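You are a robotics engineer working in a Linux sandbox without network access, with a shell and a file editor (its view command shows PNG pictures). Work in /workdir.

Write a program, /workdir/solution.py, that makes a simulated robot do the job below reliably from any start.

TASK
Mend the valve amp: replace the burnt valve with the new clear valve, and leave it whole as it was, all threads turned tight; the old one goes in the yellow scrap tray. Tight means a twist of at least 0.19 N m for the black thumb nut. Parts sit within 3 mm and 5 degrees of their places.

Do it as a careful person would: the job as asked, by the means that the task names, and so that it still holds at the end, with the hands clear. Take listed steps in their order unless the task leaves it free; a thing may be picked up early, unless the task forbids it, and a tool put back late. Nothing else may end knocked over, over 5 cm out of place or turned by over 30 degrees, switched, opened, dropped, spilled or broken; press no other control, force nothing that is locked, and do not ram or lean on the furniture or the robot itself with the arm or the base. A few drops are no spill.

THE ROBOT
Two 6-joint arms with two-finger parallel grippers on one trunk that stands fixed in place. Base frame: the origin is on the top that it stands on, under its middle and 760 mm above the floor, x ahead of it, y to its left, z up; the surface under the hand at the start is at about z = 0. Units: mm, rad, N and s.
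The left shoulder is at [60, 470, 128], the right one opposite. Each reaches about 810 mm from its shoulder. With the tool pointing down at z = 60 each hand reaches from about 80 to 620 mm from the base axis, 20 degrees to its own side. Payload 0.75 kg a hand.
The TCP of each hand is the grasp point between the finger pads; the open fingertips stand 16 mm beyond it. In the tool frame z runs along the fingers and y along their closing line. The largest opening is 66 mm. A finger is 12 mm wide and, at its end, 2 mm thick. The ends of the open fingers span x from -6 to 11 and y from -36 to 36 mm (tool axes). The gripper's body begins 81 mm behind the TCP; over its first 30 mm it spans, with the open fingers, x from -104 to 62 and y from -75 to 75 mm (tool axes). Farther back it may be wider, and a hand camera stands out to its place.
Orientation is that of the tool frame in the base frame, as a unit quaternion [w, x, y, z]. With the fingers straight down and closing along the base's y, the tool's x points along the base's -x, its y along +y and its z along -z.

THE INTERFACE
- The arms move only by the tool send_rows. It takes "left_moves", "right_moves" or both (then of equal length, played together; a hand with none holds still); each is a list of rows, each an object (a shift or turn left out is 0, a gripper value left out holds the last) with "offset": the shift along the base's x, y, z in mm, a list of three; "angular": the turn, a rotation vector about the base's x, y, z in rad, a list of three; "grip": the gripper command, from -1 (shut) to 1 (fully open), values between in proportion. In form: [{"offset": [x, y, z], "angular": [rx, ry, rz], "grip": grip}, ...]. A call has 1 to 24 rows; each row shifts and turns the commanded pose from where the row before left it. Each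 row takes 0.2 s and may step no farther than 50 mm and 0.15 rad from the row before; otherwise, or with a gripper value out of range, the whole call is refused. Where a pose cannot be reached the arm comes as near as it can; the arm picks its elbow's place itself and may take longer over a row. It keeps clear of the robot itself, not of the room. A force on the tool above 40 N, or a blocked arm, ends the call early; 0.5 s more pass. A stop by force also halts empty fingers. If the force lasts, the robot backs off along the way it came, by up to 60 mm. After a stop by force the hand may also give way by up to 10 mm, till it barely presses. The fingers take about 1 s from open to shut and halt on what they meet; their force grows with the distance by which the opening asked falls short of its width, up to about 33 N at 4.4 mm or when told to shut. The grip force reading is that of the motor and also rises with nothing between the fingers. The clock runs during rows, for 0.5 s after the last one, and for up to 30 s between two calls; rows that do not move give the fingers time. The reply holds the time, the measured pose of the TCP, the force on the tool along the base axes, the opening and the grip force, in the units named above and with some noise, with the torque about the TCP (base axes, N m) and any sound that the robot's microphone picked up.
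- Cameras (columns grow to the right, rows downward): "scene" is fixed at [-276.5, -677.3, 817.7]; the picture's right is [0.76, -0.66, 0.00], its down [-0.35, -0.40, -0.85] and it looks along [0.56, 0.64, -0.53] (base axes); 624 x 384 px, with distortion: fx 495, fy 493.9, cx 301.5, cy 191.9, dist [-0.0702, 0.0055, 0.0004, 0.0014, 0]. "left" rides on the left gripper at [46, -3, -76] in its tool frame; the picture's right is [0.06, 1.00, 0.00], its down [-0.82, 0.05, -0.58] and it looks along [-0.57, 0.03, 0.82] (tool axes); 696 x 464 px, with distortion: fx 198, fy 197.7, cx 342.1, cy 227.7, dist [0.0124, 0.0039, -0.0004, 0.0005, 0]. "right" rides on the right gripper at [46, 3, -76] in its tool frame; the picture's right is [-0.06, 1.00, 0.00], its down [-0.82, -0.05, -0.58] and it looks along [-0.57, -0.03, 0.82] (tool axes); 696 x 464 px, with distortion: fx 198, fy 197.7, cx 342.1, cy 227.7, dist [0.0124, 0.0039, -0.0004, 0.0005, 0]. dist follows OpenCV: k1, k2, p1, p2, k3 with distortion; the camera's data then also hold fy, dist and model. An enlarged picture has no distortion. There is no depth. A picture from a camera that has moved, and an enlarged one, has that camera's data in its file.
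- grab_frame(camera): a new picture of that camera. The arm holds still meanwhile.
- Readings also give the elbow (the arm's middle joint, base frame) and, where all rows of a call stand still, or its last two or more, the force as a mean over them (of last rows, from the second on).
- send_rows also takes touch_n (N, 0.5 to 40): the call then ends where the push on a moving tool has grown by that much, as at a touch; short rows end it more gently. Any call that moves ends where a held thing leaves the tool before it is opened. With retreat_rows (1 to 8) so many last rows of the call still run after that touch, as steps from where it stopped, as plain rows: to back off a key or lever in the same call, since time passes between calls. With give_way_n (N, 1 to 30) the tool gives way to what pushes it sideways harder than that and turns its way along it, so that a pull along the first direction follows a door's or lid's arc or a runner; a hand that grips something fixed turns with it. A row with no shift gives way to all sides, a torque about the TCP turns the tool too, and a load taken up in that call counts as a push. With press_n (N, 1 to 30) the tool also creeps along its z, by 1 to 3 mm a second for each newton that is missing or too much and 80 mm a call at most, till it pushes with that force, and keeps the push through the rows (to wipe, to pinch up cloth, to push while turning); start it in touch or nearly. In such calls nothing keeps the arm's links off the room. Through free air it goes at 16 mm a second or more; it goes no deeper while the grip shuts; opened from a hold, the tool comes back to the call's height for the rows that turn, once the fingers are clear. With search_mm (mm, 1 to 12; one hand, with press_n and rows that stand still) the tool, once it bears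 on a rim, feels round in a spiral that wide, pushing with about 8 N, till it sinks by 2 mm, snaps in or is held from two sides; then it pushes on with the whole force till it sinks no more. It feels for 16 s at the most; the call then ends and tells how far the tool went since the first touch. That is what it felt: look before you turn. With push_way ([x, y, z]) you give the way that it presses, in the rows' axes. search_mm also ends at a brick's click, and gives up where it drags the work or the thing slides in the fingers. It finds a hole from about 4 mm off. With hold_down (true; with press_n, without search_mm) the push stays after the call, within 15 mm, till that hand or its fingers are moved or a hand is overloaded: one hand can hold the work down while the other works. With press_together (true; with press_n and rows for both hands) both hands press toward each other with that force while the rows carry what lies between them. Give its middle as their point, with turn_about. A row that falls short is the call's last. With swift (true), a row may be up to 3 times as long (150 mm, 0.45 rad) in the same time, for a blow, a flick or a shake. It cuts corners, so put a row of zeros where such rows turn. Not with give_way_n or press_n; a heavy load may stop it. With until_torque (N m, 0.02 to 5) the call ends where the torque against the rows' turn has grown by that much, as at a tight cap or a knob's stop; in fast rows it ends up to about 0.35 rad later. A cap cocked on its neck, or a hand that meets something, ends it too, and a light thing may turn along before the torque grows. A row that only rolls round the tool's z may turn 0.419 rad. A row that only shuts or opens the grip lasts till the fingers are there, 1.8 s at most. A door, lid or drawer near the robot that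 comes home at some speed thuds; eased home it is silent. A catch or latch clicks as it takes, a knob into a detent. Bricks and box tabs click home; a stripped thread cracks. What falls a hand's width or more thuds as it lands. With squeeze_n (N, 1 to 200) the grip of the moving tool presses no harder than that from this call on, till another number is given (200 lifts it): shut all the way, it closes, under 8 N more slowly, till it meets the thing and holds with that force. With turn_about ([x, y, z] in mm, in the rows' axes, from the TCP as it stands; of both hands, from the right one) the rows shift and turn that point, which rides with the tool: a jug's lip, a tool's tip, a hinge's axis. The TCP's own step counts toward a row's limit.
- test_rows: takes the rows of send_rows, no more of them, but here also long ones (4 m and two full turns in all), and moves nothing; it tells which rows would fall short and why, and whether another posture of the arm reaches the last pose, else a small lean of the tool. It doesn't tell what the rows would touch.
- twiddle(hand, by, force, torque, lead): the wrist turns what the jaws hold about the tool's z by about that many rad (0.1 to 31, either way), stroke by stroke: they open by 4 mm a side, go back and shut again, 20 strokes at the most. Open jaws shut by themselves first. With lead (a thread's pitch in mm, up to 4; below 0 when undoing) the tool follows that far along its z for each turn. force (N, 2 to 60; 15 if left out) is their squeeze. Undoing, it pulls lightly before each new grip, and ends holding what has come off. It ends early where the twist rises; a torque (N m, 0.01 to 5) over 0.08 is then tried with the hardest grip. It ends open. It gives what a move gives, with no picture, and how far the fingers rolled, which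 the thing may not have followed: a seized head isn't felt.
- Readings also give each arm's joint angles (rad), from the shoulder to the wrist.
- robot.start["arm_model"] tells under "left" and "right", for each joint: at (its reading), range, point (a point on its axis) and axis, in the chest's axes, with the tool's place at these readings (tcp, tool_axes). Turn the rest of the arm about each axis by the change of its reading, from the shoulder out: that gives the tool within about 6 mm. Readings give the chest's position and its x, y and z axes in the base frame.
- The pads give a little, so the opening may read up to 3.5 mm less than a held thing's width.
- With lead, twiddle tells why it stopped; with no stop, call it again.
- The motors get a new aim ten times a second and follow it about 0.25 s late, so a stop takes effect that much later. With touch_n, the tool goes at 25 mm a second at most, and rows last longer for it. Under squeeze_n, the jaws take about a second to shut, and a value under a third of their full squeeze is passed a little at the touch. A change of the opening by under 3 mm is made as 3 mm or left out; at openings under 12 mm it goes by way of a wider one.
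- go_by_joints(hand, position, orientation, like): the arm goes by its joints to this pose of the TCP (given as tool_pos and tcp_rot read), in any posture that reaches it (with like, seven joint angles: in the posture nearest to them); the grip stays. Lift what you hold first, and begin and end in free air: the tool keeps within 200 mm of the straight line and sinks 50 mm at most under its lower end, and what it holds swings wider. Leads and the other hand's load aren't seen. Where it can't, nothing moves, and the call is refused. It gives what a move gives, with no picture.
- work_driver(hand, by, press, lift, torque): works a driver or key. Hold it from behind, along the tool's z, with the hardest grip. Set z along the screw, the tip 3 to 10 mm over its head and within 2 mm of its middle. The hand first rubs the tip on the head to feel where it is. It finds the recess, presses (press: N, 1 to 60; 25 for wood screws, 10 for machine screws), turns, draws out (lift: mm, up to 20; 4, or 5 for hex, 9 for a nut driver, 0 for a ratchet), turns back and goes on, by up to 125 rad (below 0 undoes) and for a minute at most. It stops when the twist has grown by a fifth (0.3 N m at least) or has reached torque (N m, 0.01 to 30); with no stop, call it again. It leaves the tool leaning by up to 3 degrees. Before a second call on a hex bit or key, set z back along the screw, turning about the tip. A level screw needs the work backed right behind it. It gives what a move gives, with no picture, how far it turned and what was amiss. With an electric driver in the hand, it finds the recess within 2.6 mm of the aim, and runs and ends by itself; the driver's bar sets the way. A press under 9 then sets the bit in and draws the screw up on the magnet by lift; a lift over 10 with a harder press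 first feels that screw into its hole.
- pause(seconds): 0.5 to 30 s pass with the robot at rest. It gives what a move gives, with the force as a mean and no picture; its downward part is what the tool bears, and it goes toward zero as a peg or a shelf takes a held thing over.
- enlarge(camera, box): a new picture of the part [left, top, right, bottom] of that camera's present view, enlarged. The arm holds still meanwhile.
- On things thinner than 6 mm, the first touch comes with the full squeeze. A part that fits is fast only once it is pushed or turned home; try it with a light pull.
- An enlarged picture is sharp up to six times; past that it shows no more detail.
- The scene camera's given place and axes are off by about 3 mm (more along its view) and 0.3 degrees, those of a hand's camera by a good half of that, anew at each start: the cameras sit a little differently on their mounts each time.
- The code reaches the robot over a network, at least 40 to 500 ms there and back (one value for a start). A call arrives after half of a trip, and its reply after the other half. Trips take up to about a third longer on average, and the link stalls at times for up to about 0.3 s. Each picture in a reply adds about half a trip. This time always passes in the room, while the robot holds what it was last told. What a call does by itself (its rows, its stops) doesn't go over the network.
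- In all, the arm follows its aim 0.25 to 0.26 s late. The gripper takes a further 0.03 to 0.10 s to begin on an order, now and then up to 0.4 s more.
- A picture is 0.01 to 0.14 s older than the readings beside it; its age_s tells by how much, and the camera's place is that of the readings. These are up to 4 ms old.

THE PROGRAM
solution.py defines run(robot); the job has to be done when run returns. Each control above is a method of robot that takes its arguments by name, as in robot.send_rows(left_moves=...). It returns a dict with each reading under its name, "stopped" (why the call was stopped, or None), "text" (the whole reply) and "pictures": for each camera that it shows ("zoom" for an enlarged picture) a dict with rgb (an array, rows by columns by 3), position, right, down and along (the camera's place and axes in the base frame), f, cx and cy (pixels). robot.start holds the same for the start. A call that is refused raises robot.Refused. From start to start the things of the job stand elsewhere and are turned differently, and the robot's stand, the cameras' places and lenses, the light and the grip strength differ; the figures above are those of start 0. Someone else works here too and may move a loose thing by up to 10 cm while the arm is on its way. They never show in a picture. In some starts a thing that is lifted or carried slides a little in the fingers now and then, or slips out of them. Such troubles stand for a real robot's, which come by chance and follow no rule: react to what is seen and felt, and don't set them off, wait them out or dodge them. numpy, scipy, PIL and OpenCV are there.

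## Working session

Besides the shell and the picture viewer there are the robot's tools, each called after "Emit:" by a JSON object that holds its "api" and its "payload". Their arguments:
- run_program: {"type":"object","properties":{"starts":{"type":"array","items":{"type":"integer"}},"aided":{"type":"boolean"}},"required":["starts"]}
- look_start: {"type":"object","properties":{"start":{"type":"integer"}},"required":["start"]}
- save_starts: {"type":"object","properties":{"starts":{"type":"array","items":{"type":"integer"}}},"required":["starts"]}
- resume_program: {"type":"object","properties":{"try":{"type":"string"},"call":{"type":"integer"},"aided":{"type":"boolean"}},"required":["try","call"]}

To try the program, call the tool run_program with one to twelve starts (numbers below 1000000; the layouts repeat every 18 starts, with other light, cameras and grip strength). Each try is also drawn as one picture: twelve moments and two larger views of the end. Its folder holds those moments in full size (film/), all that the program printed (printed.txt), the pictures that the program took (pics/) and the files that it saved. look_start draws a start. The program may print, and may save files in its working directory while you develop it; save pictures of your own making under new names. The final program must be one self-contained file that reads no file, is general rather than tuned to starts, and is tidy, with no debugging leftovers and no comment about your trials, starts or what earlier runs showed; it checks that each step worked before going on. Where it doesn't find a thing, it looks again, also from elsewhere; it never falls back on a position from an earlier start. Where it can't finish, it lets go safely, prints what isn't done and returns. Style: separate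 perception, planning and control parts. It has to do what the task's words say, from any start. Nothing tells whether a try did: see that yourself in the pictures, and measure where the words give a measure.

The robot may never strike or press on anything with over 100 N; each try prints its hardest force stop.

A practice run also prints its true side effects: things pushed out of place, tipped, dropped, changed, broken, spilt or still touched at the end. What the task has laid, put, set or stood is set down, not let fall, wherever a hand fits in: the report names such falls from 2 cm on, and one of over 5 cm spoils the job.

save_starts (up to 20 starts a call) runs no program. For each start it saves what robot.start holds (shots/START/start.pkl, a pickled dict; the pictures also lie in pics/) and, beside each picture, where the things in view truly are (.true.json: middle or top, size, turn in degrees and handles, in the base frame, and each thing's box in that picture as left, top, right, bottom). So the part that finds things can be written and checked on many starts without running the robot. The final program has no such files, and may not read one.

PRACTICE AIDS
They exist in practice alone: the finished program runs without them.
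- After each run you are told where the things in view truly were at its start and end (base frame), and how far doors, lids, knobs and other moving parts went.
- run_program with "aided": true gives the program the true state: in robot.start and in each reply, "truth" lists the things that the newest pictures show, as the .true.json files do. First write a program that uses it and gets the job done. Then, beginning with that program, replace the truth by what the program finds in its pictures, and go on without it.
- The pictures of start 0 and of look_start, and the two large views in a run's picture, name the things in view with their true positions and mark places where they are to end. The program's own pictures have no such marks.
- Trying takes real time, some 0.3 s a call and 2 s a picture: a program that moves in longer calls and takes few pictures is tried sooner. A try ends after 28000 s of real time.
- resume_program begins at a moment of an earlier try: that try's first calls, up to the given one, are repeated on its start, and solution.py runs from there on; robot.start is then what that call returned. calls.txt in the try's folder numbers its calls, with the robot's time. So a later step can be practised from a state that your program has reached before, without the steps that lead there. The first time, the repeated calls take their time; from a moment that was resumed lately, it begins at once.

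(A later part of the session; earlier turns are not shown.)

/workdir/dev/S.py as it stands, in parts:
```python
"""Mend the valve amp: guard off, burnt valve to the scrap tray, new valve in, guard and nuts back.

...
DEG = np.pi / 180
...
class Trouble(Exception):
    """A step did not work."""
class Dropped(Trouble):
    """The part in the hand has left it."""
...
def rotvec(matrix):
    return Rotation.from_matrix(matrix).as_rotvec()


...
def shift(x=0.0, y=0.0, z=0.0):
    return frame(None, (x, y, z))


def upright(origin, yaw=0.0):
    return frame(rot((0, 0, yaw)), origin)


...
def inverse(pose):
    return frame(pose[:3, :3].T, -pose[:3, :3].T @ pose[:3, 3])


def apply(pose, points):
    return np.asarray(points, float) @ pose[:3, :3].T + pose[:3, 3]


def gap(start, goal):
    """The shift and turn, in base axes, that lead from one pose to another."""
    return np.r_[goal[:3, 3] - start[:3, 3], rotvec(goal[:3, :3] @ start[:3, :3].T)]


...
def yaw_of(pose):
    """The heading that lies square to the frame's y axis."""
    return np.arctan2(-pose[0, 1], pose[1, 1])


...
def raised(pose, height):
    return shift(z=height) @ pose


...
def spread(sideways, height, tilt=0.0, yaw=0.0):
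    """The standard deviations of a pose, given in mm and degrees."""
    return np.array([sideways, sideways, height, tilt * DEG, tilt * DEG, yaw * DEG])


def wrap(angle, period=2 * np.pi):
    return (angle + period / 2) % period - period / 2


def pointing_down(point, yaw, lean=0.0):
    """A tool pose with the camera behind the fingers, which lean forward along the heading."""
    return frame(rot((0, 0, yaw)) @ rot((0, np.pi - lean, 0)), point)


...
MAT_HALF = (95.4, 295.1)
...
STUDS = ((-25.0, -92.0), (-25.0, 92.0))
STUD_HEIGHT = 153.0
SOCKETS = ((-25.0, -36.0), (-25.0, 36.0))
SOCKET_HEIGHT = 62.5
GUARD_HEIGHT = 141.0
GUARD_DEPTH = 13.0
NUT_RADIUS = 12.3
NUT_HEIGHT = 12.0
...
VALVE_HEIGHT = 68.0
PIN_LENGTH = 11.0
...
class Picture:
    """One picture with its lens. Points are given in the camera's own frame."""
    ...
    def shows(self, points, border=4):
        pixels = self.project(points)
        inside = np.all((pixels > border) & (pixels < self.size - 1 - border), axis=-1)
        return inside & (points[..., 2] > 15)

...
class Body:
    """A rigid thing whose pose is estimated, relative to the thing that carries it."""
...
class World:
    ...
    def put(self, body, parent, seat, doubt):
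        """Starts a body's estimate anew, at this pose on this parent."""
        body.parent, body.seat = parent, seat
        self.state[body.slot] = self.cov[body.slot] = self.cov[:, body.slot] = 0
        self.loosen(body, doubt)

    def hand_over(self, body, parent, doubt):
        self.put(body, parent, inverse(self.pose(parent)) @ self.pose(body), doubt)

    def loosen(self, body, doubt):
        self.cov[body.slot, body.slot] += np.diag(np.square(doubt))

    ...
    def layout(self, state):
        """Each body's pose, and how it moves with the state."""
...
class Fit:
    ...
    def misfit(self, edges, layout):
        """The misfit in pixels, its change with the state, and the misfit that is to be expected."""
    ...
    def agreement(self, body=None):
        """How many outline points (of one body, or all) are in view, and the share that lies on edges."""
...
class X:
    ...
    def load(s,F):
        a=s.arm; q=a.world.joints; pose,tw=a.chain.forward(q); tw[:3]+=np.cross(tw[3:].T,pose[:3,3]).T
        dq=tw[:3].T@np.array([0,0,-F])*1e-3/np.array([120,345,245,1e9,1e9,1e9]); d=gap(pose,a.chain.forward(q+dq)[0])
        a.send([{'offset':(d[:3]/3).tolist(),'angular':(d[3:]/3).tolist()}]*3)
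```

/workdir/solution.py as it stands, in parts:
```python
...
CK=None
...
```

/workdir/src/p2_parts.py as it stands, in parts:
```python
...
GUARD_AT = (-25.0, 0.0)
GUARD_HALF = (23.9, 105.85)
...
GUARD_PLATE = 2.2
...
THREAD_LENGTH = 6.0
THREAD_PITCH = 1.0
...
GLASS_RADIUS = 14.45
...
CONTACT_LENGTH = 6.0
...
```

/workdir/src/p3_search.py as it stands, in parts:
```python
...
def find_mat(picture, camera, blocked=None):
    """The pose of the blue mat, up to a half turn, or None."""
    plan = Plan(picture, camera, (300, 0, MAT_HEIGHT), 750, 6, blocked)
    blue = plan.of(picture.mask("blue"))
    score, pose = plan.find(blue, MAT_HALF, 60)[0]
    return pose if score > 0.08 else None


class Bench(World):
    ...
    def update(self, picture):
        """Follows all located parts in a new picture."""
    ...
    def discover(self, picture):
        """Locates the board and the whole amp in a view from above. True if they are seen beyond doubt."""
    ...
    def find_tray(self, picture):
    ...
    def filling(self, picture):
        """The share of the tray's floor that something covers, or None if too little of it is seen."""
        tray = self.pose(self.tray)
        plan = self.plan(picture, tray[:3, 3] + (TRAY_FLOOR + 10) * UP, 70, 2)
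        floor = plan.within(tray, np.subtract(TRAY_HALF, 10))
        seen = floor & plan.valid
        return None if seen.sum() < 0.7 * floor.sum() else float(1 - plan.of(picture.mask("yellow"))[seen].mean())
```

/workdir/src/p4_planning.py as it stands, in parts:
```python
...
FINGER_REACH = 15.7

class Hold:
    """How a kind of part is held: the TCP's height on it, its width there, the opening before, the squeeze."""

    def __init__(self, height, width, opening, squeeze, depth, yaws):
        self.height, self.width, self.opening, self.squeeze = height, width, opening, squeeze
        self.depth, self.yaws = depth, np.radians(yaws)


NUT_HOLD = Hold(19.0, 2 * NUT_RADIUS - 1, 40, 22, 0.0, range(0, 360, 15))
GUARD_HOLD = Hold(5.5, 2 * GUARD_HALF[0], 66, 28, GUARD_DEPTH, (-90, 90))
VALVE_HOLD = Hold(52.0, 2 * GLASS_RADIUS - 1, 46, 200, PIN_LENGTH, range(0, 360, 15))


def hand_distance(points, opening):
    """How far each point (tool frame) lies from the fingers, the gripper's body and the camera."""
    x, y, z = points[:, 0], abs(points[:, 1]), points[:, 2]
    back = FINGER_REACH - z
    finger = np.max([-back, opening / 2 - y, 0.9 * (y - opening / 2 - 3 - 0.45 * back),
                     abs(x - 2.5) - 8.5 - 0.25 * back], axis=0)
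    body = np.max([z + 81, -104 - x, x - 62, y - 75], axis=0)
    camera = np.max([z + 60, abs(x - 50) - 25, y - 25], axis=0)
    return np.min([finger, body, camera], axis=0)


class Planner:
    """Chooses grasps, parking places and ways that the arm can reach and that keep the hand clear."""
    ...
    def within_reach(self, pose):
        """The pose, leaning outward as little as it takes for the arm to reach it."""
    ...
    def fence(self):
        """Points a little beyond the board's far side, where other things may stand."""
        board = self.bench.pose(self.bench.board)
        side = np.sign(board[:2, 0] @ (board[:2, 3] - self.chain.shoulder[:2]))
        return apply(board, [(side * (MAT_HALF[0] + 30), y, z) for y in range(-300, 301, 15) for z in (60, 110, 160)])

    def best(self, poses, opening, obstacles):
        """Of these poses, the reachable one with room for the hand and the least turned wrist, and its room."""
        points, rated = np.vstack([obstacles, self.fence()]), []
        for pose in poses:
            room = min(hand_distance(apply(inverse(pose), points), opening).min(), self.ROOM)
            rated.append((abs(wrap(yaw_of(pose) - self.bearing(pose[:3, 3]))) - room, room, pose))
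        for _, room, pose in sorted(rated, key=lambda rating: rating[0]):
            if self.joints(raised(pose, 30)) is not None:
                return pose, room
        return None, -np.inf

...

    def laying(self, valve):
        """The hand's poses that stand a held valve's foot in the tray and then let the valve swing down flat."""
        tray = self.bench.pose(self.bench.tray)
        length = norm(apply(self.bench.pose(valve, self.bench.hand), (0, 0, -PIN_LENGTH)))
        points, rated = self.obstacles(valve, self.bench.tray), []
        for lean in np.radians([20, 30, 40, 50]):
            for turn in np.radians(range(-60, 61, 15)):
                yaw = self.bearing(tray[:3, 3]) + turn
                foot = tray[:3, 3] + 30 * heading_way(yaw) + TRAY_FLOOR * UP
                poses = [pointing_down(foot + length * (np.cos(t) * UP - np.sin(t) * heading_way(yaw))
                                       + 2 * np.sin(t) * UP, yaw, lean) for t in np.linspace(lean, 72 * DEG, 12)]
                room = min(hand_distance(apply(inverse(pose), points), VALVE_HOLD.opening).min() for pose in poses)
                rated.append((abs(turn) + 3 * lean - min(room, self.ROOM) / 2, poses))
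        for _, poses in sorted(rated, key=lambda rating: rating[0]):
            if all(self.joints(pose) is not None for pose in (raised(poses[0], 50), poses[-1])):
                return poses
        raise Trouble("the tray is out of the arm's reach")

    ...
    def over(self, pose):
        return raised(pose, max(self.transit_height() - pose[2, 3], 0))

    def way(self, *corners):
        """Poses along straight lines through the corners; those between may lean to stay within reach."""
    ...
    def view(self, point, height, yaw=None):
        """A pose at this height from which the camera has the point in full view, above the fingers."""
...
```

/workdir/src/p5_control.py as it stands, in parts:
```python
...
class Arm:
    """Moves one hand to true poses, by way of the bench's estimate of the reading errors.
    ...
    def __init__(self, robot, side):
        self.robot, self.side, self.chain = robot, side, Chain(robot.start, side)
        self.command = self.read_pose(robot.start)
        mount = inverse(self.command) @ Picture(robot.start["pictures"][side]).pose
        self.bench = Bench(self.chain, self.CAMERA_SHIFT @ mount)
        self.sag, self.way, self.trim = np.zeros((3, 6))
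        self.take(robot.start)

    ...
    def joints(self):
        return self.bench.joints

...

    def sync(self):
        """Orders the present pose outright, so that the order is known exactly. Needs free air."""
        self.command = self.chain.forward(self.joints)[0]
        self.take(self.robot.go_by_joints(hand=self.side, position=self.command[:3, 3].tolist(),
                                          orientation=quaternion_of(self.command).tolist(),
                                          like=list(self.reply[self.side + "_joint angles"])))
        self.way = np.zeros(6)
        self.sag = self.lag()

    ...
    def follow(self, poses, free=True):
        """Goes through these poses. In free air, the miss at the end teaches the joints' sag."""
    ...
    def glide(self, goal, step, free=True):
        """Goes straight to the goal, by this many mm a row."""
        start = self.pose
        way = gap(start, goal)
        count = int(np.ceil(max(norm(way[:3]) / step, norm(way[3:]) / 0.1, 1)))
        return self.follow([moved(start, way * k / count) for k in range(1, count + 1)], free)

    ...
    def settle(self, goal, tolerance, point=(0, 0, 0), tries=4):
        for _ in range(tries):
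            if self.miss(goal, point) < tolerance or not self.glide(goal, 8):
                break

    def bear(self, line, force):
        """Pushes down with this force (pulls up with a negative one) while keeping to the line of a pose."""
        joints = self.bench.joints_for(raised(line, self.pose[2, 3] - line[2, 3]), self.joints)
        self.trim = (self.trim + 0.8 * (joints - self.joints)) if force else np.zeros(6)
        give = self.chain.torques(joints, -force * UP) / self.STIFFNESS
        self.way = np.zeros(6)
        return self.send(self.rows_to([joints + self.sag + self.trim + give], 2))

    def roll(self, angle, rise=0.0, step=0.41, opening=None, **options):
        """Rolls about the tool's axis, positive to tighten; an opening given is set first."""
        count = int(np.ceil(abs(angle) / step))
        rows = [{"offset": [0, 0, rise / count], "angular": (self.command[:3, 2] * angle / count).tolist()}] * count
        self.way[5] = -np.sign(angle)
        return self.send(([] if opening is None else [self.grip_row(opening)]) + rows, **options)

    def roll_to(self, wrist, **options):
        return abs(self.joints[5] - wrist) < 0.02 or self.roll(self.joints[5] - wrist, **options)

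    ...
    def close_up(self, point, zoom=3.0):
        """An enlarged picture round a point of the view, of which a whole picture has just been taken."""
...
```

View /workdir/start0/pics/000_scene.png

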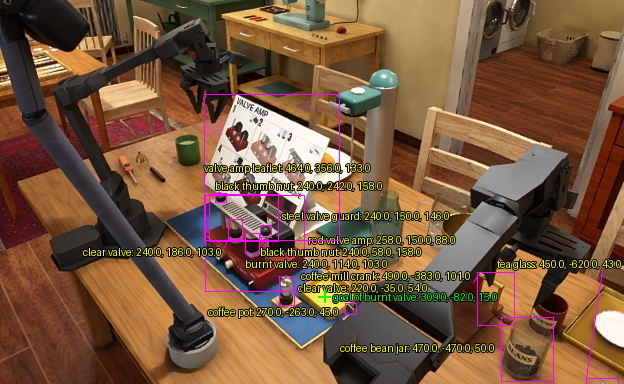

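```bash
cd /workdir && python - <<'E'
import re
p='src/p4_planning.py'; s=open(p).read()
old=s[s.index('class Hold:'):s.index('def hand_distance')]
new='''class Hold:
    """How a kind of part is held: the TCP's height on it, its width there, the opening before, the squeeze.

    The part reaches from depth under its own origin to top over it.
    """

    def __init__(self, height, width, opening, squeeze, depth, top, yaws):
        self.height, self.width, self.opening, self.squeeze = height, width, opening, squeeze
        self.depth, self.yaws = depth, np.radians(yaws)
        self.hover = top + FINGER_REACH - height + 25


NUT_HOLD = Hold(19.0, 2 * NUT_RADIUS - 1, 40, 22, 0.0, NUT_HEIGHT, range(0, 360, 15))
GUARD_HOLD = Hold(5.5, 2 * GUARD_HALF[0], 66, 28, GUARD_DEPTH, 0.0, (-90, 90))
VALVE_HOLD = Hold(52.0, 2 * GLASS_RADIUS - 1, 46, 200, PIN_LENGTH, VALVE_HEIGHT, range(0, 360, 15))


'''
s=s.replace(old,new)
old=s[s.index('    def best(self'):s.index('    def laying(')]
new='''    def best_grip(self, body, places, obstacles):
        """The hand's pose on a part that suits all these places of it: reachable, roomy, with little wrist turn.

        Also gives the room that is left round the hand.
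        """
        hold, points, rated = self.hold(body), np.vstack([obstacles, self.fence()]), []
        for yaw in hold.yaws:
            grip = pointing_down((0, 0, hold.height), yaw)
            poses = [place @ grip for place in places]
            room = min(self.ROOM, *(hand_distance(apply(inverse(pose), points), hold.opening).min() for pose in poses))
            turn = max(abs(wrap(yaw_of(pose) - self.bearing(pose[:3, 3]))) for pose in poses)
            rated.append((turn - room, room, grip))
        for _, room, grip in sorted(rated, key=lambda rating: rating[0]):
            if all(self.joints(raised(place @ grip, 30)) is not None for place in places):
                return grip, room
        return None, -np.inf

    def grip(self, body, *goals):
        """The hand's pose on a part for taking it from where it lies to these poses."""
        grip, room = self.best_grip(body, [self.bench.pose(body), *goals], self.obstacles(body))
        if room < -8:
            raise Trouble(f"the hand can't get at the {body.name}")
        return grip

    def carrying(self, body, support, seat):
        """The hand's pose that puts the held part at this pose on a support."""
        return self.bench.pose(support) @ seat @ self.bench.pose(self.bench.hand, body)

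    def turned(self, body, seat, grip):
        """A seat for the held part, turned about its axis so that the hand stands as in this grip."""
        return seat @ upright((0, 0, 0), yaw_of(grip) - yaw_of(self.bench.pose(self.bench.hand, body)))

    def parking(self, body):
        """A free seat on the mat for the held part: the guard's next to the amp, others far from it."""
        bench, hold = self.bench, self.hold(body)
        board, amp = bench.pose(bench.board), bench.pose(bench.amp, bench.board)[:3, 3]
        shoulder, obstacles = apply(inverse(board), self.chain.shoulder), self.obstacles(body)
        others, skin = cKDTree(obstacles[:, :2]), np.vstack([solid.skin for solid in body.solids])
        rows = np.arange(30 - MAT_HALF[1], MAT_HALF[1] - 29.9, 5)
        if body is bench.guard:
            seats = [upright((0, y, hold.depth), np.pi / 2) for y in rows]
            seats.sort(key=lambda seat: norm(seat[:3, 3] - amp))
        else:
            seats = [shift(x, y, hold.depth) for x in np.arange(-60, 61, 5) for y in rows[::-3]]
            seats.sort(key=lambda seat: 0.3 * norm(seat[:3, 3] - shoulder) - norm(seat[:3, 3] - amp))
        for seat in seats:
            if norm(seat[:2, 3] - shoulder[:2]) > 185 and others.query(apply(board @ seat, skin)[:, :2])[0].min() > 25:
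                grip, room = self.best_grip(body, [board @ seat], obstacles)
                if room >= self.ROOM:
                    return self.turned(body, seat, grip)
        raise Trouble(f"there is no free place for the {body.name}")

'''
s=s.replace(old,new)
open(p,'w').write(s)
p='src/p5_control.py'; s=open(p).read()
s=s.replace('''    def sync(self):''','''    def heard(self, sound):
        return sound in str(self.reply.get("heard", ""))

    def sync(self):''')
open(p,'w').write(s)
E
cat > src/p6_job.py <<'E'


class Worker:
    """The skills of the arm that does the job: looking, carrying, picking, placing and inserting."""

    NUDGES = [(0, 0), (0, 0)] + [(r * np.cos(a), r * np.sin(a)) for r in (1.2, 2.4) for a in np.arange(4) * np.pi / 2 + r]

    def __init__(self, robot, side):
        self.arm = Arm(robot, side)
        self.bench = self.arm.bench
        self.planner = Planner(self.bench)

    @property
    def held(self):
        return next((body for body in self.bench.parts if body.parent is self.bench.hand), None)

    def look(self, closely_at=None):
        """Updates the bench from a new picture, and from an enlarged one of the given part."""
        self.check_hold()
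        fit = self.bench.update(self.arm.picture())
        if closely_at:
            middle = apply(self.bench.pose(closely_at), closely_at.solids[0].points.mean(0))
            fit = self.bench.update(self.arm.close_up(middle))
        return fit

    def check_hold(self):
        body = self.held
        if body and self.arm.opening < self.planner.hold(body).width - 8:
            body.located = False
            raise Dropped(f"the {body.name} has left the fingers")

    def go(self, *corners):
        poses = self.planner.way(self.arm.pose, *corners)
        if poses and not self.arm.follow(poses):
            raise Trouble("the arm met something on its way")
        self.check_hold()

    def travel(self, goal):
        """Goes up, across and down to the goal."""
        arm, planner = self.arm, self.planner
        end = planner.over(goal)
        wrist = planner.joints(planner.within_reach(end))[5]
        if abs(wrist - arm.joints[5]) > 1:
            self.go(planner.over(arm.pose))
            arm.roll_to(wrist, step=0.2 if self.held is self.bench.guard else 0.41)
        self.go(planner.over(arm.pose), end, goal)

    def reach(self, body, *goals):
        """Brings the open fingers round a part that is to go to these poses."""
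        arm, hold = self.arm, self.planner.hold(body)
        grip = self.planner.grip(body, *goals)
        self.travel(raised(self.bench.pose(body) @ grip, hold.hover))
        arm.grip(hold.opening)
        self.bench.loosen(body, spread(0.3, 0))
        if not self.look(None if body is self.bench.guard else body).shows(body):
            raise Trouble(f"the {body.name} is not where it was")
        arm.settle(raised(self.bench.pose(body) @ grip, hold.hover - 15), 2.0)
        arm.glide(self.bench.pose(body) @ grip, 6)
        self.look()
        arm.settle(self.bench.pose(body) @ grip, 0.9)

    def clasp(self, body, squeeze):
        self.arm.grip(0, squeeze_n=squeeze)
        if abs(self.arm.opening - self.planner.hold(body).width) > 4.5:
            raise Trouble(f"the fingers did not shut on the {body.name}")

    def pick(self, body, *goals):
        self.reach(body, *goals)
        self.clasp(body, self.planner.hold(body).squeeze)
        self.bench.hand_over(body, self.bench.hand, spread(0.8, 0.5, 1.0, 1.0 * (body is self.bench.guard)))

    def lift(self, height=20):
        """Draws the held part straight up out of its place, and sees that it came along."""
        self.arm.glide(raised(self.arm.pose, height), 3, free=False)
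        self.arm.glide(raised(self.arm.pose, 20), 10)
        if not self.look().shows(self.held, 0.4):
            raise Trouble(f"the {self.held.name} did not come along")

    def release(self, support, seat, doubt):
        """Lets go of the held part, which now has this pose on a support, and looks at it from above."""
        arm, body = self.arm, self.held
        hold = self.planner.hold(body)
        arm.bear(arm.pose, 0)
        arm.grip(hold.opening)
        self.bench.put(body, support, seat, doubt)
        arm.glide(raised(arm.pose, hold.hover), 8)
        if not self.look(None if body is self.bench.guard else body).shows(body):
            raise Trouble(f"the {body.name} is not where it was let go")

    def park(self):
        """Sets the held part down on a free place of the mat."""
        arm, bench, body = self.arm, self.bench, self.held
        seat = self.planner.parking(body)
        self.travel(self.planner.carrying(body, bench.board, raised(seat, 35)))
        self.look()
        arm.glide(self.planner.carrying(body, bench.board, raised(seat, 6)), 8)
        arm.glide(self.planner.carrying(body, bench.board, raised(seat, -2)), 2, free=False)
        rest = bench.pose(body, bench.board)
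        if rest[2, 3] > seat[2, 3] + 5:
            raise Trouble(f"the {body.name} did not get down to the mat")
        self.release(bench.board, upright((*rest[:2, 3], seat[2, 3]), yaw_of(rest)),
                     spread(1.5, 0.1, 0.1, 1.0 * (body is bench.guard)))

    def offset(self, body, seat):
        """How far a part lies beside and over its seat on the amp, and by how much it is turned from it."""
        pose = inverse(seat) @ self.bench.pose(body, self.bench.amp)
        return norm(pose[:2, 3]), pose[2, 3], norm(rotvec(pose[:3, :3]))

    def insert(self, seat, depth):
        """Slides the held part down to a seat on the amp, which it enters this far above it."""
        arm, bench, body = self.arm, self.bench, self.held
        closely = None if body is bench.guard else body
        tip = (0, 0, self.planner.hold(body).height + self.planner.hold(body).depth)

        def aim(height, nudge=(0, 0)):
            return self.planner.carrying(body, bench.amp, shift(*nudge, height) @ seat)

        self.travel(aim(depth + 25))
        self.look(closely)
        for nudge in self.NUDGES:
            arm.glide(aim(depth + 5, nudge), 6)
            self.look(closely)
            arm.settle(aim(depth + 3, nudge), 0.5, tip, tries=5)
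            arm.glide(aim(-2, nudge), 1.5, free=False)
            self.look()
            _, height, turn = self.offset(body, seat)
            if height < depth / 2 and turn < 3 * DEG:
                return
            arm.glide(raised(arm.pose, depth + 5 - height), 2, free=False)
        raise Trouble(f"the {body.name} does not go into its place")


# ======================================================================================
# The job
# ======================================================================================

class Job(Worker):
    """The steps of the repair. Each one checks its own result."""

    THREAD_TURN = 2 * np.pi * THREAD_LENGTH / THREAD_PITCH
    TIGHT = 0.19

    def __init__(self, robot):
        pictures = [Picture(robot.start["pictures"][camera]) for camera in ("scene", "left", "right")]
        sightings = (find_mat(picture, picture.pose) for picture in pictures)
        self.mat = next((mat for mat in sightings if mat is not None), None)
        super().__init__(robot, "left" if self.mat is None or self.mat[1, 3] > 0 else "right")
        self.burnt = None

    def steps(self):
        return [("find the amp", self.survey),
                ("take off the first thumb nut", lambda: self.remove_nut(0)),
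                ("take off the second thumb nut", lambda: self.remove_nut(1)),
                ("take off the guard", self.remove_guard),
                ("tell which valve is burnt", self.inspect),
                ("pull the burnt valve", self.pull_valve),
                ("lay the burnt valve in the scrap tray", self.scrap),
                ("plug in the new valve", self.fit_valve),
                ("put the guard back", self.fit_guard),
                ("screw the first thumb nut tight", lambda: self.fit_nut(0)),
                ("screw the second thumb nut tight", lambda: self.fit_nut(1)),
                ("take the hand away", self.withdraw)]

    def survey(self):
        arm, bench, planner = self.arm, self.bench, self.planner
        arm.sync()
        arm.grip(66)
        centre = self.mat[:3, 3]
        bearing = planner.bearing(centre)
        self.travel(planner.view(centre, 330, bearing + wrap(yaw_of(self.mat) - bearing, np.pi)))
        picture = arm.picture()
        if not bench.discover(picture):
            raise Trouble("the amp is not to be seen")
        if not bench.find_tray(picture):
            raise Trouble("the tray is not to be seen")

    def regrip(self, nut, wrist, squeeze):
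        """Opens, rolls the wrist to this angle, and shuts on the nut again, in line with its stud."""
        arm, bench = self.arm, self.bench
        arm.grip(NUT_HOLD.opening)
        arm.roll_to(wrist)
        self.look()
        line = bench.pose(nut) @ pointing_down((0, 0, NUT_HOLD.height), yaw_of(bench.pose(bench.hand, nut)))
        arm.settle(line, 1.2, tries=2)
        arm.bear(arm.pose, 0)
        self.clasp(nut, squeeze)
        return line

    def turn_nut(self, index, angle, step=0.41, **options):
        """Turns the gripped nut, positive to tighten, and follows it along the thread. Gives the angle turned."""
        arm, nut = self.arm, self.bench.nuts[index]
        pitch, before = THREAD_PITCH / (2 * np.pi), arm.joints[5]
        arm.roll(angle, -angle * pitch, step, **options)
        turned = before - arm.joints[5]
        height = np.clip(self.bench.pose(nut, self.bench.amp)[2, 3] - turned * pitch - GUARD_HEIGHT, 0, THREAD_LENGTH)
        self.bench.put(nut, self.bench.amp, shift(*STUDS[index], GUARD_HEIGHT + height), spread(0.1, 0.3))
        return turned

    def remove_nut(self, index):
        arm, bench, nut = self.arm, self.bench, self.bench.nuts[index]
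        self.reach(nut)
        turned = 0.0
        while turned < 2 * self.THREAD_TURN:
            self.regrip(nut, -arm.WRIST_RANGE, NUT_HOLD.squeeze if turned else 200)
            if not turned:
                turned -= self.turn_nut(index, -0.5, 0.05)
            turned -= self.turn_nut(index, arm.joints[5] - arm.WRIST_RANGE)
            if turned > self.THREAD_TURN:
                start = arm.pose
                arm.glide(raised(start, 6), 2, free=False)
                if arm.pose[2, 3] > start[2, 3] + 3:
                    bench.put(nut, bench.hand, inverse(start) @ bench.pose(nut), spread(0.8, 0.8, 1.0))
                    self.lift(10)
                    return self.park()
                arm.bear(start, 0)
        raise Trouble("a thumb nut does not come off")

    def remove_guard(self):
        self.pick(self.bench.guard)
        self.lift()
        self.park()

    def inspect(self):
        arm, bench = self.arm, self.bench
        centre = apply(bench.pose(bench.amp), (*GUARD_AT, SOCKET_HEIGHT + VALVE_HEIGHT))
        bearing = self.planner.bearing(centre)
        self.travel(self.planner.view(centre, centre[2] + 70, bearing + wrap(yaw_of(bench.pose(bench.amp)) - bearing, np.pi)))
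        self.look()
        gloss = [bench.gloss(arm.close_up(apply(bench.pose(valve), (0, 0, 45)), 4), valve) for valve in bench.valves]
        self.burnt = int(np.argmin(gloss))
        bench.valves[self.burnt].name = "burnt valve"

    def pull_valve(self):
        arm, valve = self.arm, self.bench.valves[self.burnt]
        self.pick(valve)
        line = arm.pose
        for force in range(6, 37, 3):
            arm.bear(line, -force)
            self.check_hold()
            if arm.pose[2, 3] > line[2, 3] + CONTACT_LENGTH + 2:
                self.bench.loosen(valve, spread(0, 3))
                arm.glide(raised(line, max(arm.pose[2, 3] - line[2, 3], PIN_LENGTH) + 4), 3, free=False)
                return self.lift(5)
        raise Trouble("the burnt valve does not come out")

    def scrap(self):
        arm, bench, valve = self.arm, self.bench, self.held
        self.travel(raised(self.planner.laying(valve)[0], 60))
        if not self.look().shows(bench.tray):
            raise Trouble("the tray is not where it was")
        poses = self.planner.laying(valve)
        arm.glide(raised(poses[0], 8), 10)
        arm.grip(0, squeeze_n=8)
        self.check_hold()
        arm.follow([raised(poses[0], 4), raised(poses[0], 1)] + [raised(pose, -2) for pose in poses], free=False)
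        arm.grip(VALVE_HOLD.opening)
        valve.located = False
        self.go(arm.pose @ shift(z=-50), raised(poses[0], 70))
        picture = arm.picture()
        bench.update(picture)
        self.filling = bench.filling(picture)

    def fit_valve(self):
        arm, bench, valve = self.arm, self.bench, self.bench.spare
        seat = shift(*SOCKETS[self.burnt], SOCKET_HEIGHT)
        self.pick(valve, bench.pose(bench.amp) @ seat)
        self.lift(15)
        self.insert(raised(seat, CONTACT_LENGTH), PIN_LENGTH - CONTACT_LENGTH)
        line = self.planner.carrying(valve, bench.amp, seat)
        for force in range(6, 34, 3):
            arm.bear(line, force)
            if arm.heard("snap"):
                arm.bear(line, force)
                break
        bench.loosen(valve, spread(0, 2))
        arm.bear(line, 0)
        self.look()
        self.release(bench.amp, bench.pose(valve, bench.amp), spread(0.5, 1.0, 1.0))
        beside, height, turn = self.offset(valve, seat)
        if beside > 2 or height > 2 or turn > 4 * DEG:
            raise Trouble("the new valve is not home")

    def fit_guard(self):
        bench, guard = self.bench, self.bench.guard
        seat = shift(*GUARD_AT, GUARD_HEIGHT)
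        self.pick(guard, bench.pose(bench.amp) @ seat)
        self.lift(5)
        self.insert(seat, STUD_HEIGHT - GUARD_HEIGHT + GUARD_PLATE)
        self.release(bench.amp, bench.pose(guard, bench.amp), spread(1.0, 1.0, 0.5, 0.5))
        beside, height, turn = self.offset(guard, seat)
        if beside > 2.5 or height > 2 or turn > 2 * DEG:
            raise Trouble("the guard does not lie on its posts")
        bench.put(guard, bench.amp, seat, spread(0.7, 0.05, 0.05, 0.4))

    def fit_nut(self, index):
        arm, bench, nut = self.arm, self.bench, self.bench.nuts[index]
        seat = shift(*STUDS[index], GUARD_HEIGHT + THREAD_LENGTH)
        self.pick(nut)
        self.lift(5)
        grip, _ = self.planner.best_grip(nut, [bench.pose(bench.amp) @ seat], self.planner.obstacles(nut))
        self.insert(self.planner.turned(nut, seat, grip), STUD_HEIGHT - seat[2, 3])
        arm.bear(arm.pose, 0)
        bench.put(nut, bench.amp, seat, spread(0.3, 0.3))
        turned = 0.0
        while turned < 2 * self.THREAD_TURN:
            line = self.regrip(nut, arm.WRIST_RANGE, 8)
            if not turned:
                arm.bear(line, 5)
            quick = np.clip(self.THREAD_TURN - 3 - turned, 0, arm.joints[5] + arm.WRIST_RANGE)
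            if quick > 0.1:
                turned += self.turn_nut(index, quick, until_torque=0.12)
            if not arm.reply["stopped"] and arm.joints[5] + arm.WRIST_RANGE > 0.2:
                turned += self.turn_nut(index, arm.joints[5] + arm.WRIST_RANGE, 0.12, until_torque=0.1)
            if arm.reply["stopped"]:
                break
            arm.bear(arm.pose, 0)
        self.regrip(nut, 1.0, 200)
        for _ in range(40):
            self.turn_nut(index, 0.02)
            if arm.twist > 0.38:
                break
        arm.bear(arm.pose, 0)
        arm.grip(NUT_HOLD.opening)
        arm.glide(raised(arm.pose, NUT_HOLD.hover), 8)
        self.bench.loosen(nut, spread(0, 1))
        self.look(nut)

    def withdraw(self):
        self.go(raised(self.arm.pose, 100))


def run(robot):
    job = Job(robot)
    steps = job.steps()
    for number, (_, step) in enumerate(steps):
        try:
            step()
        except Trouble as trouble:
            print(f"Stopped: {trouble}. Not done: " + "; ".join(name for name, _ in steps[number:]) + ".")
            return
    print("The amp is mended.")
E
cat > dev/dbg.py <<'E'


# ---------------------------------------------------------------- development only
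import pickle, base64, zlib, time, io, traceback
from PIL import Image
np.set_printoptions(precision=2,suppress=True,linewidth=170)
class Log:
    f=None; n=0; truth=None; job=None; save=True
def log(*a):
    if Log.f is None: Log.f=open('log.txt','w')
    print(*a,file=Log.f,flush=True)
def six(T): return np.r_[T[:3,3],np.degrees(rotvec(T[:3,:3]))]
def tsix(T): return np.r_[T[:3,3],np.degrees(rotvec(T[:3,:3]@pointing_down((0,0,0),yaw_of(T))[:3,:3].T))[:2],np.degrees(yaw_of(T))]
def dsix(d): return np.r_[d[:3],np.degrees(d[3:])]
def fm(v,p=1): return '['+' '.join(('%.*f'%(p,x)) for x in v)+']'
class Spy:
    def __init__(s,robot,first=0): s.r=robot; s.start=robot.start; s.Refused=robot.Refused; Log.n=first; Log.truth=robot.start.get('truth')
    def __getattr__(s,name):
        f=getattr(s.r,name)
        def call(**k):
            r=f(**k); Log.n+=1
            if r.get('truth'): Log.truth=r['truth']
            if name not in('grab_frame','enlarge'):
                side='right' if 'right_moves' in k or k.get('hand')=='right' else 'left'
                rows=k.get(side+'_moves'); a=name
                if rows:
                    a='%dr %s %.2f'%(len(rows),fm(np.sum([w.get('offset',[0,0,0]) for w in rows],0)),np.sum([w.get('angular',[0,0,0]) for w in rows],0)[2])
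                    if 'grip' in rows[0]: a+=' g%.0f'%((rows[0]['grip']+1)*33)
                    a+=''.join(' %s=%s'%(x,y) for x,y in k.items() if not x.endswith('_moves'))
                log('#%d'%Log.n,a,'t',r.get('t'),'p',fm(r[side+'_tool_pos']),'J6 %.3f'%r[side+'_joint angles'][6],'F',fm(r[side+'_wrist_force']),'T',fm(r[side+'_torque'],2),'op',r.get(side+'_opening'),r.get(side+'_grip_force'),
                    ('STOP '+r['stopped'][:110]) if r['stopped'] else '',{x:y for x,y in r.items() if x not in KNOWN and not x.startswith(('left_','right_','left joints','right joints','stopped'))} or '')
            return r
        return call
KNOWN={'stopped','text','t','chest position','chest axes','pictures','truth','taken'}
def draw(fit,fn=None,k=1):
    im=np.clip(fit.picture.rgb,0,255).astype(np.uint8)
    if k!=1: im=cv2.resize(im,None,fx=k,fy=k,interpolation=cv2.INTER_CUBIC)
    lay=fit.world.layout(fit.state)
    for e in fit.edges:
        err,_,noise=fit.misfit(e,lay); uv=e.pixels+err[:,None]*e.normals
        for a,g in zip(uv,e.found&(abs(err)<2*noise)):
            x,y=np.round((a+.5)*k-.5).astype(int); im[max(y,0):y+2,max(x,0):x+2]=(0,255,0) if g else (255,0,255)
    if fn: Image.fromarray(im).save(fn)
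    return im
G=globals()
class Pk(pickle.Pickler):
    def persistent_id(s,o):
        if isinstance(o,Spy): return '@robot'
        if isinstance(o,type) and G.get(o.__name__) is o and o.__module__==Body.__module__: return o.__name__
        for n in('BOARD','AMP','GUARD','NUT','VALVE','TRAY'):
            if o is G[n]: return n
def dumps(o):
    b=io.BytesIO(); Pk(b).dump(o); return b.getvalue()
def loads(data,robot=None):
    class U(pickle.Unpickler):
        def persistent_load(s,n): return robot if n=='@robot' else G[n]
    return U(io.BytesIO(data)).load()
def save_look(world,pic,tag=''):
    if not Log.save: return
    name='L%03d%s'%(Log.n,tag)
    Image.fromarray(pic.rgb.astype(np.uint8)).save(name+'.png',compress_level=1)
    open(name+'.pkl','wb').write(dumps(dict(world=world,truth=Log.truth,pic={k:v for k,v in pic.__dict__.items() if k!='rgb'})))
def load_look(name):
    d=loads(open(name+'.pkl','rb').read()); p=Picture.__new__(Picture); p.__dict__.update(d['pic']); p.rgb=np.array(Image.open(name+'.png').convert('RGB'),np.float32); p.truth=d['truth']
    return d['world'],p
def checkpoint(job,step):
    a=job.arm; r,w=a.reply,getattr(a,'whole',None); a.reply={k:v for k,v in r.items() if k!='pictures'}; a.whole=None
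    open('ck%03d.pkl'%Log.n,'wb').write(dumps(dict(job=job,n=Log.n,step=step))); a.reply,a.whole=r,w
def short(b,w): return {'thumb nut':'nut%d'%(b is w.nuts[1]),'fitted valve':'v%d'%(b is w.valves[1]),'burnt valve':'burnt','new valve':'new'}.get(b.name,b.name)
def truth(*names):
    for t in (Log.truth or []):
        if any(n in t['name'] for n in names): log('   T',t['name'],t.get('centre',t.get('top')),t.get('yaw'),t.get('tilt'))
def instrument():
    def after(cls,name,report,before=None):
        f=getattr(cls,name)
        def g(s,*a,**k):
            m=before(s,*a) if before else None
            r=f(s,*a,**k); report(s,m,r,*a); return r
        setattr(cls,name,g)
    def pre(w,pic,*a):
        save_look(w,pic); return w.pose(w.hand,w.amp)
    def post(w,h0,fit,pic):
        held=[b for b in w.parts if b.parent is w.hand]
        log('#%d look'%Log.n,' '.join('%s:%d/%.2f'%(short(b,w),*fit.agreement(b)) for b in w.parts if fit.agreement(b)[0]>7),'| hand',fm(tsix(w.pose(w.hand,w.amp))),'corr',fm(dsix(gap(h0,w.pose(w.hand,w.amp)))),
            *(('| held',fm(six(w.pose(held[0],w.amp))),'grip',fm(tsix(w.pose(w.hand,held[0])))) if held else ()))
        if held: truth(held[0].name.split()[-1] if held[0].name!='new valve' else 'clear')
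    after(Bench,'update',post,pre)
    after(Bench,'discover',lambda w,m,r,p: log('   discover',r,fm(six(w.pose(w.board))),fm(six(w.pose(w.amp,w.board))),fm(np.degrees(w.state[:6]))),lambda w,p: save_look(w,p,'d'))
    after(Bench,'find_tray',lambda w,m,r,p: log('   tray',r,fm(six(w.pose(w.tray,w.board)))))
    after(Bench,'gloss',lambda w,m,r,p,v: log('   gloss',short(v,w),r),lambda w,p,v: save_look(w,p,'g'))
    after(Bench,'filling',lambda w,m,r,p: log('   filling',r))
    after(Arm,'settle',lambda a,m,r,goal,*k: log('   settled',fm(dsix(gap(a.pose,goal))),'sag',fm(a.sag*1e3)))
    after(Arm,'bear',lambda a,m,r,line,force: log('   bear',force,fm(dsix(gap(a.pose,line)))))
    after(Worker,'offset',lambda w,m,r,b,seat: log('   offset',short(b,w.bench),'%.1f %.1f %.1f'%(r[0],r[1],r[2]/DEG)))
    for n in('travel','reach','lift','release','park','insert','regrip'):
        for cls in(Worker,Job):
            if n in cls.__dict__: after(cls,n,lambda *a: None,lambda *a,n=n: log('-',n))
    after(Job,'turn_nut',lambda j,m,r,*a: log('   turned %.3f twist %.2f'%(r,j.arm.twist)))
    steps=Job.steps
    def numbered(job):
        Log.job=job
        def wrap_step(i,name,f):
            def g():
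                log('== STEP',i,name,'call',Log.n); checkpoint(job,i)
                if i>STOP_AFTER: raise SystemError('stop')
                try: f()
                except Trouble as e: log('!! TROUBLE',type(e).__name__,e); raise
            return g
        return [(n,wrap_step(i,n,f)) for i,(n,f) in enumerate(steps(job))][Log.first:]
    Job.steps=numbered
Log.first=0; STOP_AFTER=99; CK=None; EXPERIMENT=None
plain_run=run
def run(robot):
    instrument(); t0=time.process_time()
    if CK:
        spy=Spy(robot); d=loads(CK,spy); Log.n=d['n']; Log.first=d['step']; job=d['job']
        if 'left_tool_pos' in robot.start: job.arm.reply=robot.start
        Job.__new__=lambda cls,r: job; Job.__init__=lambda s,r: None
    else: spy=Spy(robot)
    try:
        if EXPERIMENT: EXPERIMENT(job if CK else Job(spy))
        else: plain_run(spy)
    except SystemError: pass
    except Exception: log(traceback.format_exc()); print(traceback.format_exc()[-600:])
    log('cpu',time.process_time()-t0)
E
cat > dev/mk.sh <<'E'
#!/bin/bash
# mk.sh [-c checkpoint.pkl] [-s last step] [-x experiment]
cd /workdir
cat src/p*.py dev/dbg.py > dev/S.py; cp dev/S.py solution.py
while getopts c:s:x: o; do case $o in
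c) python - "$OPTARG" >> solution.py <<'P'
import sys,base64,zlib
print("CK=zlib.decompress(base64.b64decode('%s'))"%base64.b64encode(zlib.compress(open(sys.argv[1],'rb').read())).decode())
P
;;
s) echo "STOP_AFTER=$OPTARG" >> solution.py;;
x) cat dev/$OPTARG.py >> solution.py;;
esac; done
python -m py_compile solution.py
E
cat > dev/lg.sh <<'E'
#!/bin/bash
cut -c1-${2:-220} /workdir/runs/$1/log.txt
E
mkdir -p old/dev && mv dev/e[0-9].py dev/t*.py dev/x*.py dev/ba.* dev/fit0.py dev/geo.py dev/lib0.py old/dev/ ; bash dev/mk.sh
cat > dev/t1.py <<'E'
from S import *
import pickle,time
for i in range(18):
    st=pickle.load(open(f'/workdir/shots/{i}/start.pkl','rb')); t=time.time(); out=[]
    for c in('scene','left','right'):
        p=Picture(st['pictures'][c]); m=find_mat(p,p.pose); out.append('None' if m is None else fm([*m[:2,3],yaw_of(m)/DEG],0))
    print(i,out,'%.1fs'%(time.time()-t),st['left_tool_pos'])
E
cd dev && python t1.py
```

```text
0 ['[270 138 -0]', '[246 132 -0]', '[294 -18 174]'] 0.7s [268.8, 322.1, 352.1]
1 ['[264 156 -0]', '[270 174 177]', '[276 -78 132]'] 0.7s [305.7, 328.6, 358.3]
2 ['[264 144 -0]', '[246 156 -0]', '[186 -168 138]'] 0.7s [284.6, 308.0, 360.9]
3 ['[258 150 -0]', '[258 168 177]', '[282 -138 174]'] 0.7s [277.9, 351.8, 364.5]
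4 ['[270 150 -0]', '[258 138 177]', '[252 -204 -0]'] 0.7s [288.5, 304.7, 357.0]
5 ['[252 144 -0]', '[258 132 -0]', '[276 -78 138]'] 0.7s [299.1, 293.8, 318.9]
6 ['[258 156 -0]', '[270 168 6]', '[246 -198 -0]'] 0.7s [285.7, 306.7, 358.9]
7 ['[270 150 -0]', '[252 144 -0]', '[288 -102 174]'] 0.7s [343.8, 360.5, 318.9]
8 ['[264 156 -0]', '[264 132 -0]', '[282 -162 -0]'] 0.7s [325.9, 436.6, 319.5]
9 ['[258 150 -0]', '[276 150 -0]', '[264 -114 138]'] 0.7s [334.8, 387.7, 319.1]
10 ['[264 150 -0]', '[264 162 -0]', '[246 -204 -0]'] 0.7s [314.9, 385.9, 319.1]
11 ['[258 144 -0]', '[288 150 -0]', '[252 -186 -0]'] 0.7s [365.0, 445.8, 318.9]
12 ['[258 144 -0]', '[264 168 -0]', '[270 -174 -0]'] 0.7s [341.9, 433.1, 319.2]
13 ['[264 162 -0]', '[252 144 -0]', '[282 -162 -0]'] 0.7s [288.3, 376.7, 319.7]
14 ['[258 150 -0]', '[246 234 177]', '[270 -174 -0]'] 0.7s [294.3, 388.1, 319.6]
15 ['[264 144 -0]', '[288 132 3]', '[264 -180 -0]'] 0.7s [249.7, 336.9, 357.5]
16 ['[258 144 -0]', '[270 174 3]', '[246 -192 -0]'] 0.7s [298.3, 333.4, 361.3]
17 ['[264 138 -0]', '[270 156 -0]', '[258 -186 -0]'] 0.7s [250.2, 336.4, 360.7]
```

Emit:
{"api": "run_program", "payload": {"starts": [0], "aided": true}}

```text
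start 0: the program ran to its end; ended at 271 s after 163 calls; force stops 0; side effects: amp guard is still touched; picture: runs/021_start0/film.png
truly, at the start (base frame, mm): red valve amp middle [258.0, 150.0, 88.0], turned -90.0 degrees; steel valve guard middle [240.0, 150.0, 146.0], turned -90.0 degrees; clear valve middle [240.0, 186.0, 103.0], turned -90.0 degrees; clear valve middle [220.0, -35.0, 54.0], turned -90.0 degrees; black thumb nut middle [240.0, 242.0, 158.0], turned -90.0 degrees; black thumb nut middle [240.0, 58.0, 158.0], turned -90.0 degrees; burnt valve middle [240.0, 114.0, 103.0], turned -90.0 degrees; amp scrap top [309.0, -82.0, 15.0], turned -90.0 degrees; music box lid middle [268.0, -630.0, 80.0], turned to -0.0 degrees (shut 0.0, open 100.0); coffee mill crank middle [490.0, -383.0, 101.0], turned to 0.0 degrees (shut 0.0, open 360.0); valve amp leaflet middle [464.0, 356.0, 133.0], turned -90.0 degrees; coffee bean jar middle [470.0, -470.0, 50.0], turned -90.0 degrees; music box crank middle [280.0, -657.0, 40.0], turned to 0.0 degrees (shut 0.0, open 360.0); music box middle [270.0, -630.0, 38.0], turned -90.0 degrees; coffee pot middle [270.0, -263.0, 45.0], turned 90.0 degrees; tea glass middle [450.0, -620.0, 43.0], turned 90.0 degrees
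truly, at the end (base frame, mm): red valve amp middle [258.0, 151.0, 88.0], turned -90.0 degrees; steel valve guard middle [240.0, 150.0, 180.0], turned -89.0 degrees; clear valve middle [240.0, 187.0, 103.0], turned -90.0 degrees; clear valve middle [220.0, -35.0, 54.0], turned -90.0 degrees; black thumb nut middle [285.0, 416.0, 17.0], turned 111.0 degrees; black thumb nut middle [234.0, 416.0, 17.0], turned -82.0 degrees; burnt valve middle [240.0, 115.0, 103.0], turned -90.0 degrees; amp scrap top [309.0, -82.0, 15.0], turned -90.0 degrees; repair work board middle [265.0, 150.0, 13.0], turned -90.0 degrees; music box lid middle [268.0, -630.0, 80.0], turned to -0.0 degrees (shut 0.0, open 100.0); yellow scrap tray middle [309.0, -82.0, 22.0], turned -90.0 degrees; coffee mill crank middle [490.0, -383.0, 101.0], turned to 0.0 degrees (shut 0.0, open 360.0); valve amp leaflet middle [464.0, 356.0, 133.0], turned -90.0 degrees; coffee bean jar middle [470.0, -470.0, 50.0], turned -90.0 degrees; music box crank middle [280.0, -657.0, 40.0], turned to 0.0 degrees (shut 0.0, open 360.0); music box middle [270.0, -630.0, 38.0], turned -90.0 degrees
truly, parts that move: music box lid turns from 0 (shut) to 100 (open) degrees: -0 at the start, -0 to -0 on the way, -0 at the end; coffee mill crank turns from 0 (shut) to 360 (open) degrees: 0 at the start, 0 to 0 on the way, 0 at the end; music box crank turns from 0 (shut) to 360 (open) degrees: 0 at the start, 0 to 0 on the way, 0 at the end; soda stand head slides from 0 (shut) to 150 (open) mm: 0 at the start, 0 to 0 on the way, 0 at the end; soda siphon stand gas button slides from 0 (shut) to 6 (open) mm: -0 at the start, -0 to -0 on the way, -0 at the end
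Stopped: there is no free place for the guard. Not done: take off the guard; tell which valve is burnt; pull the burnt valve; lay the burnt valve in the scrap tray; plug in the new valve; put the guard back; screw the first thumb nut tight; screw the second thumb nut tight; take the hand away.
```

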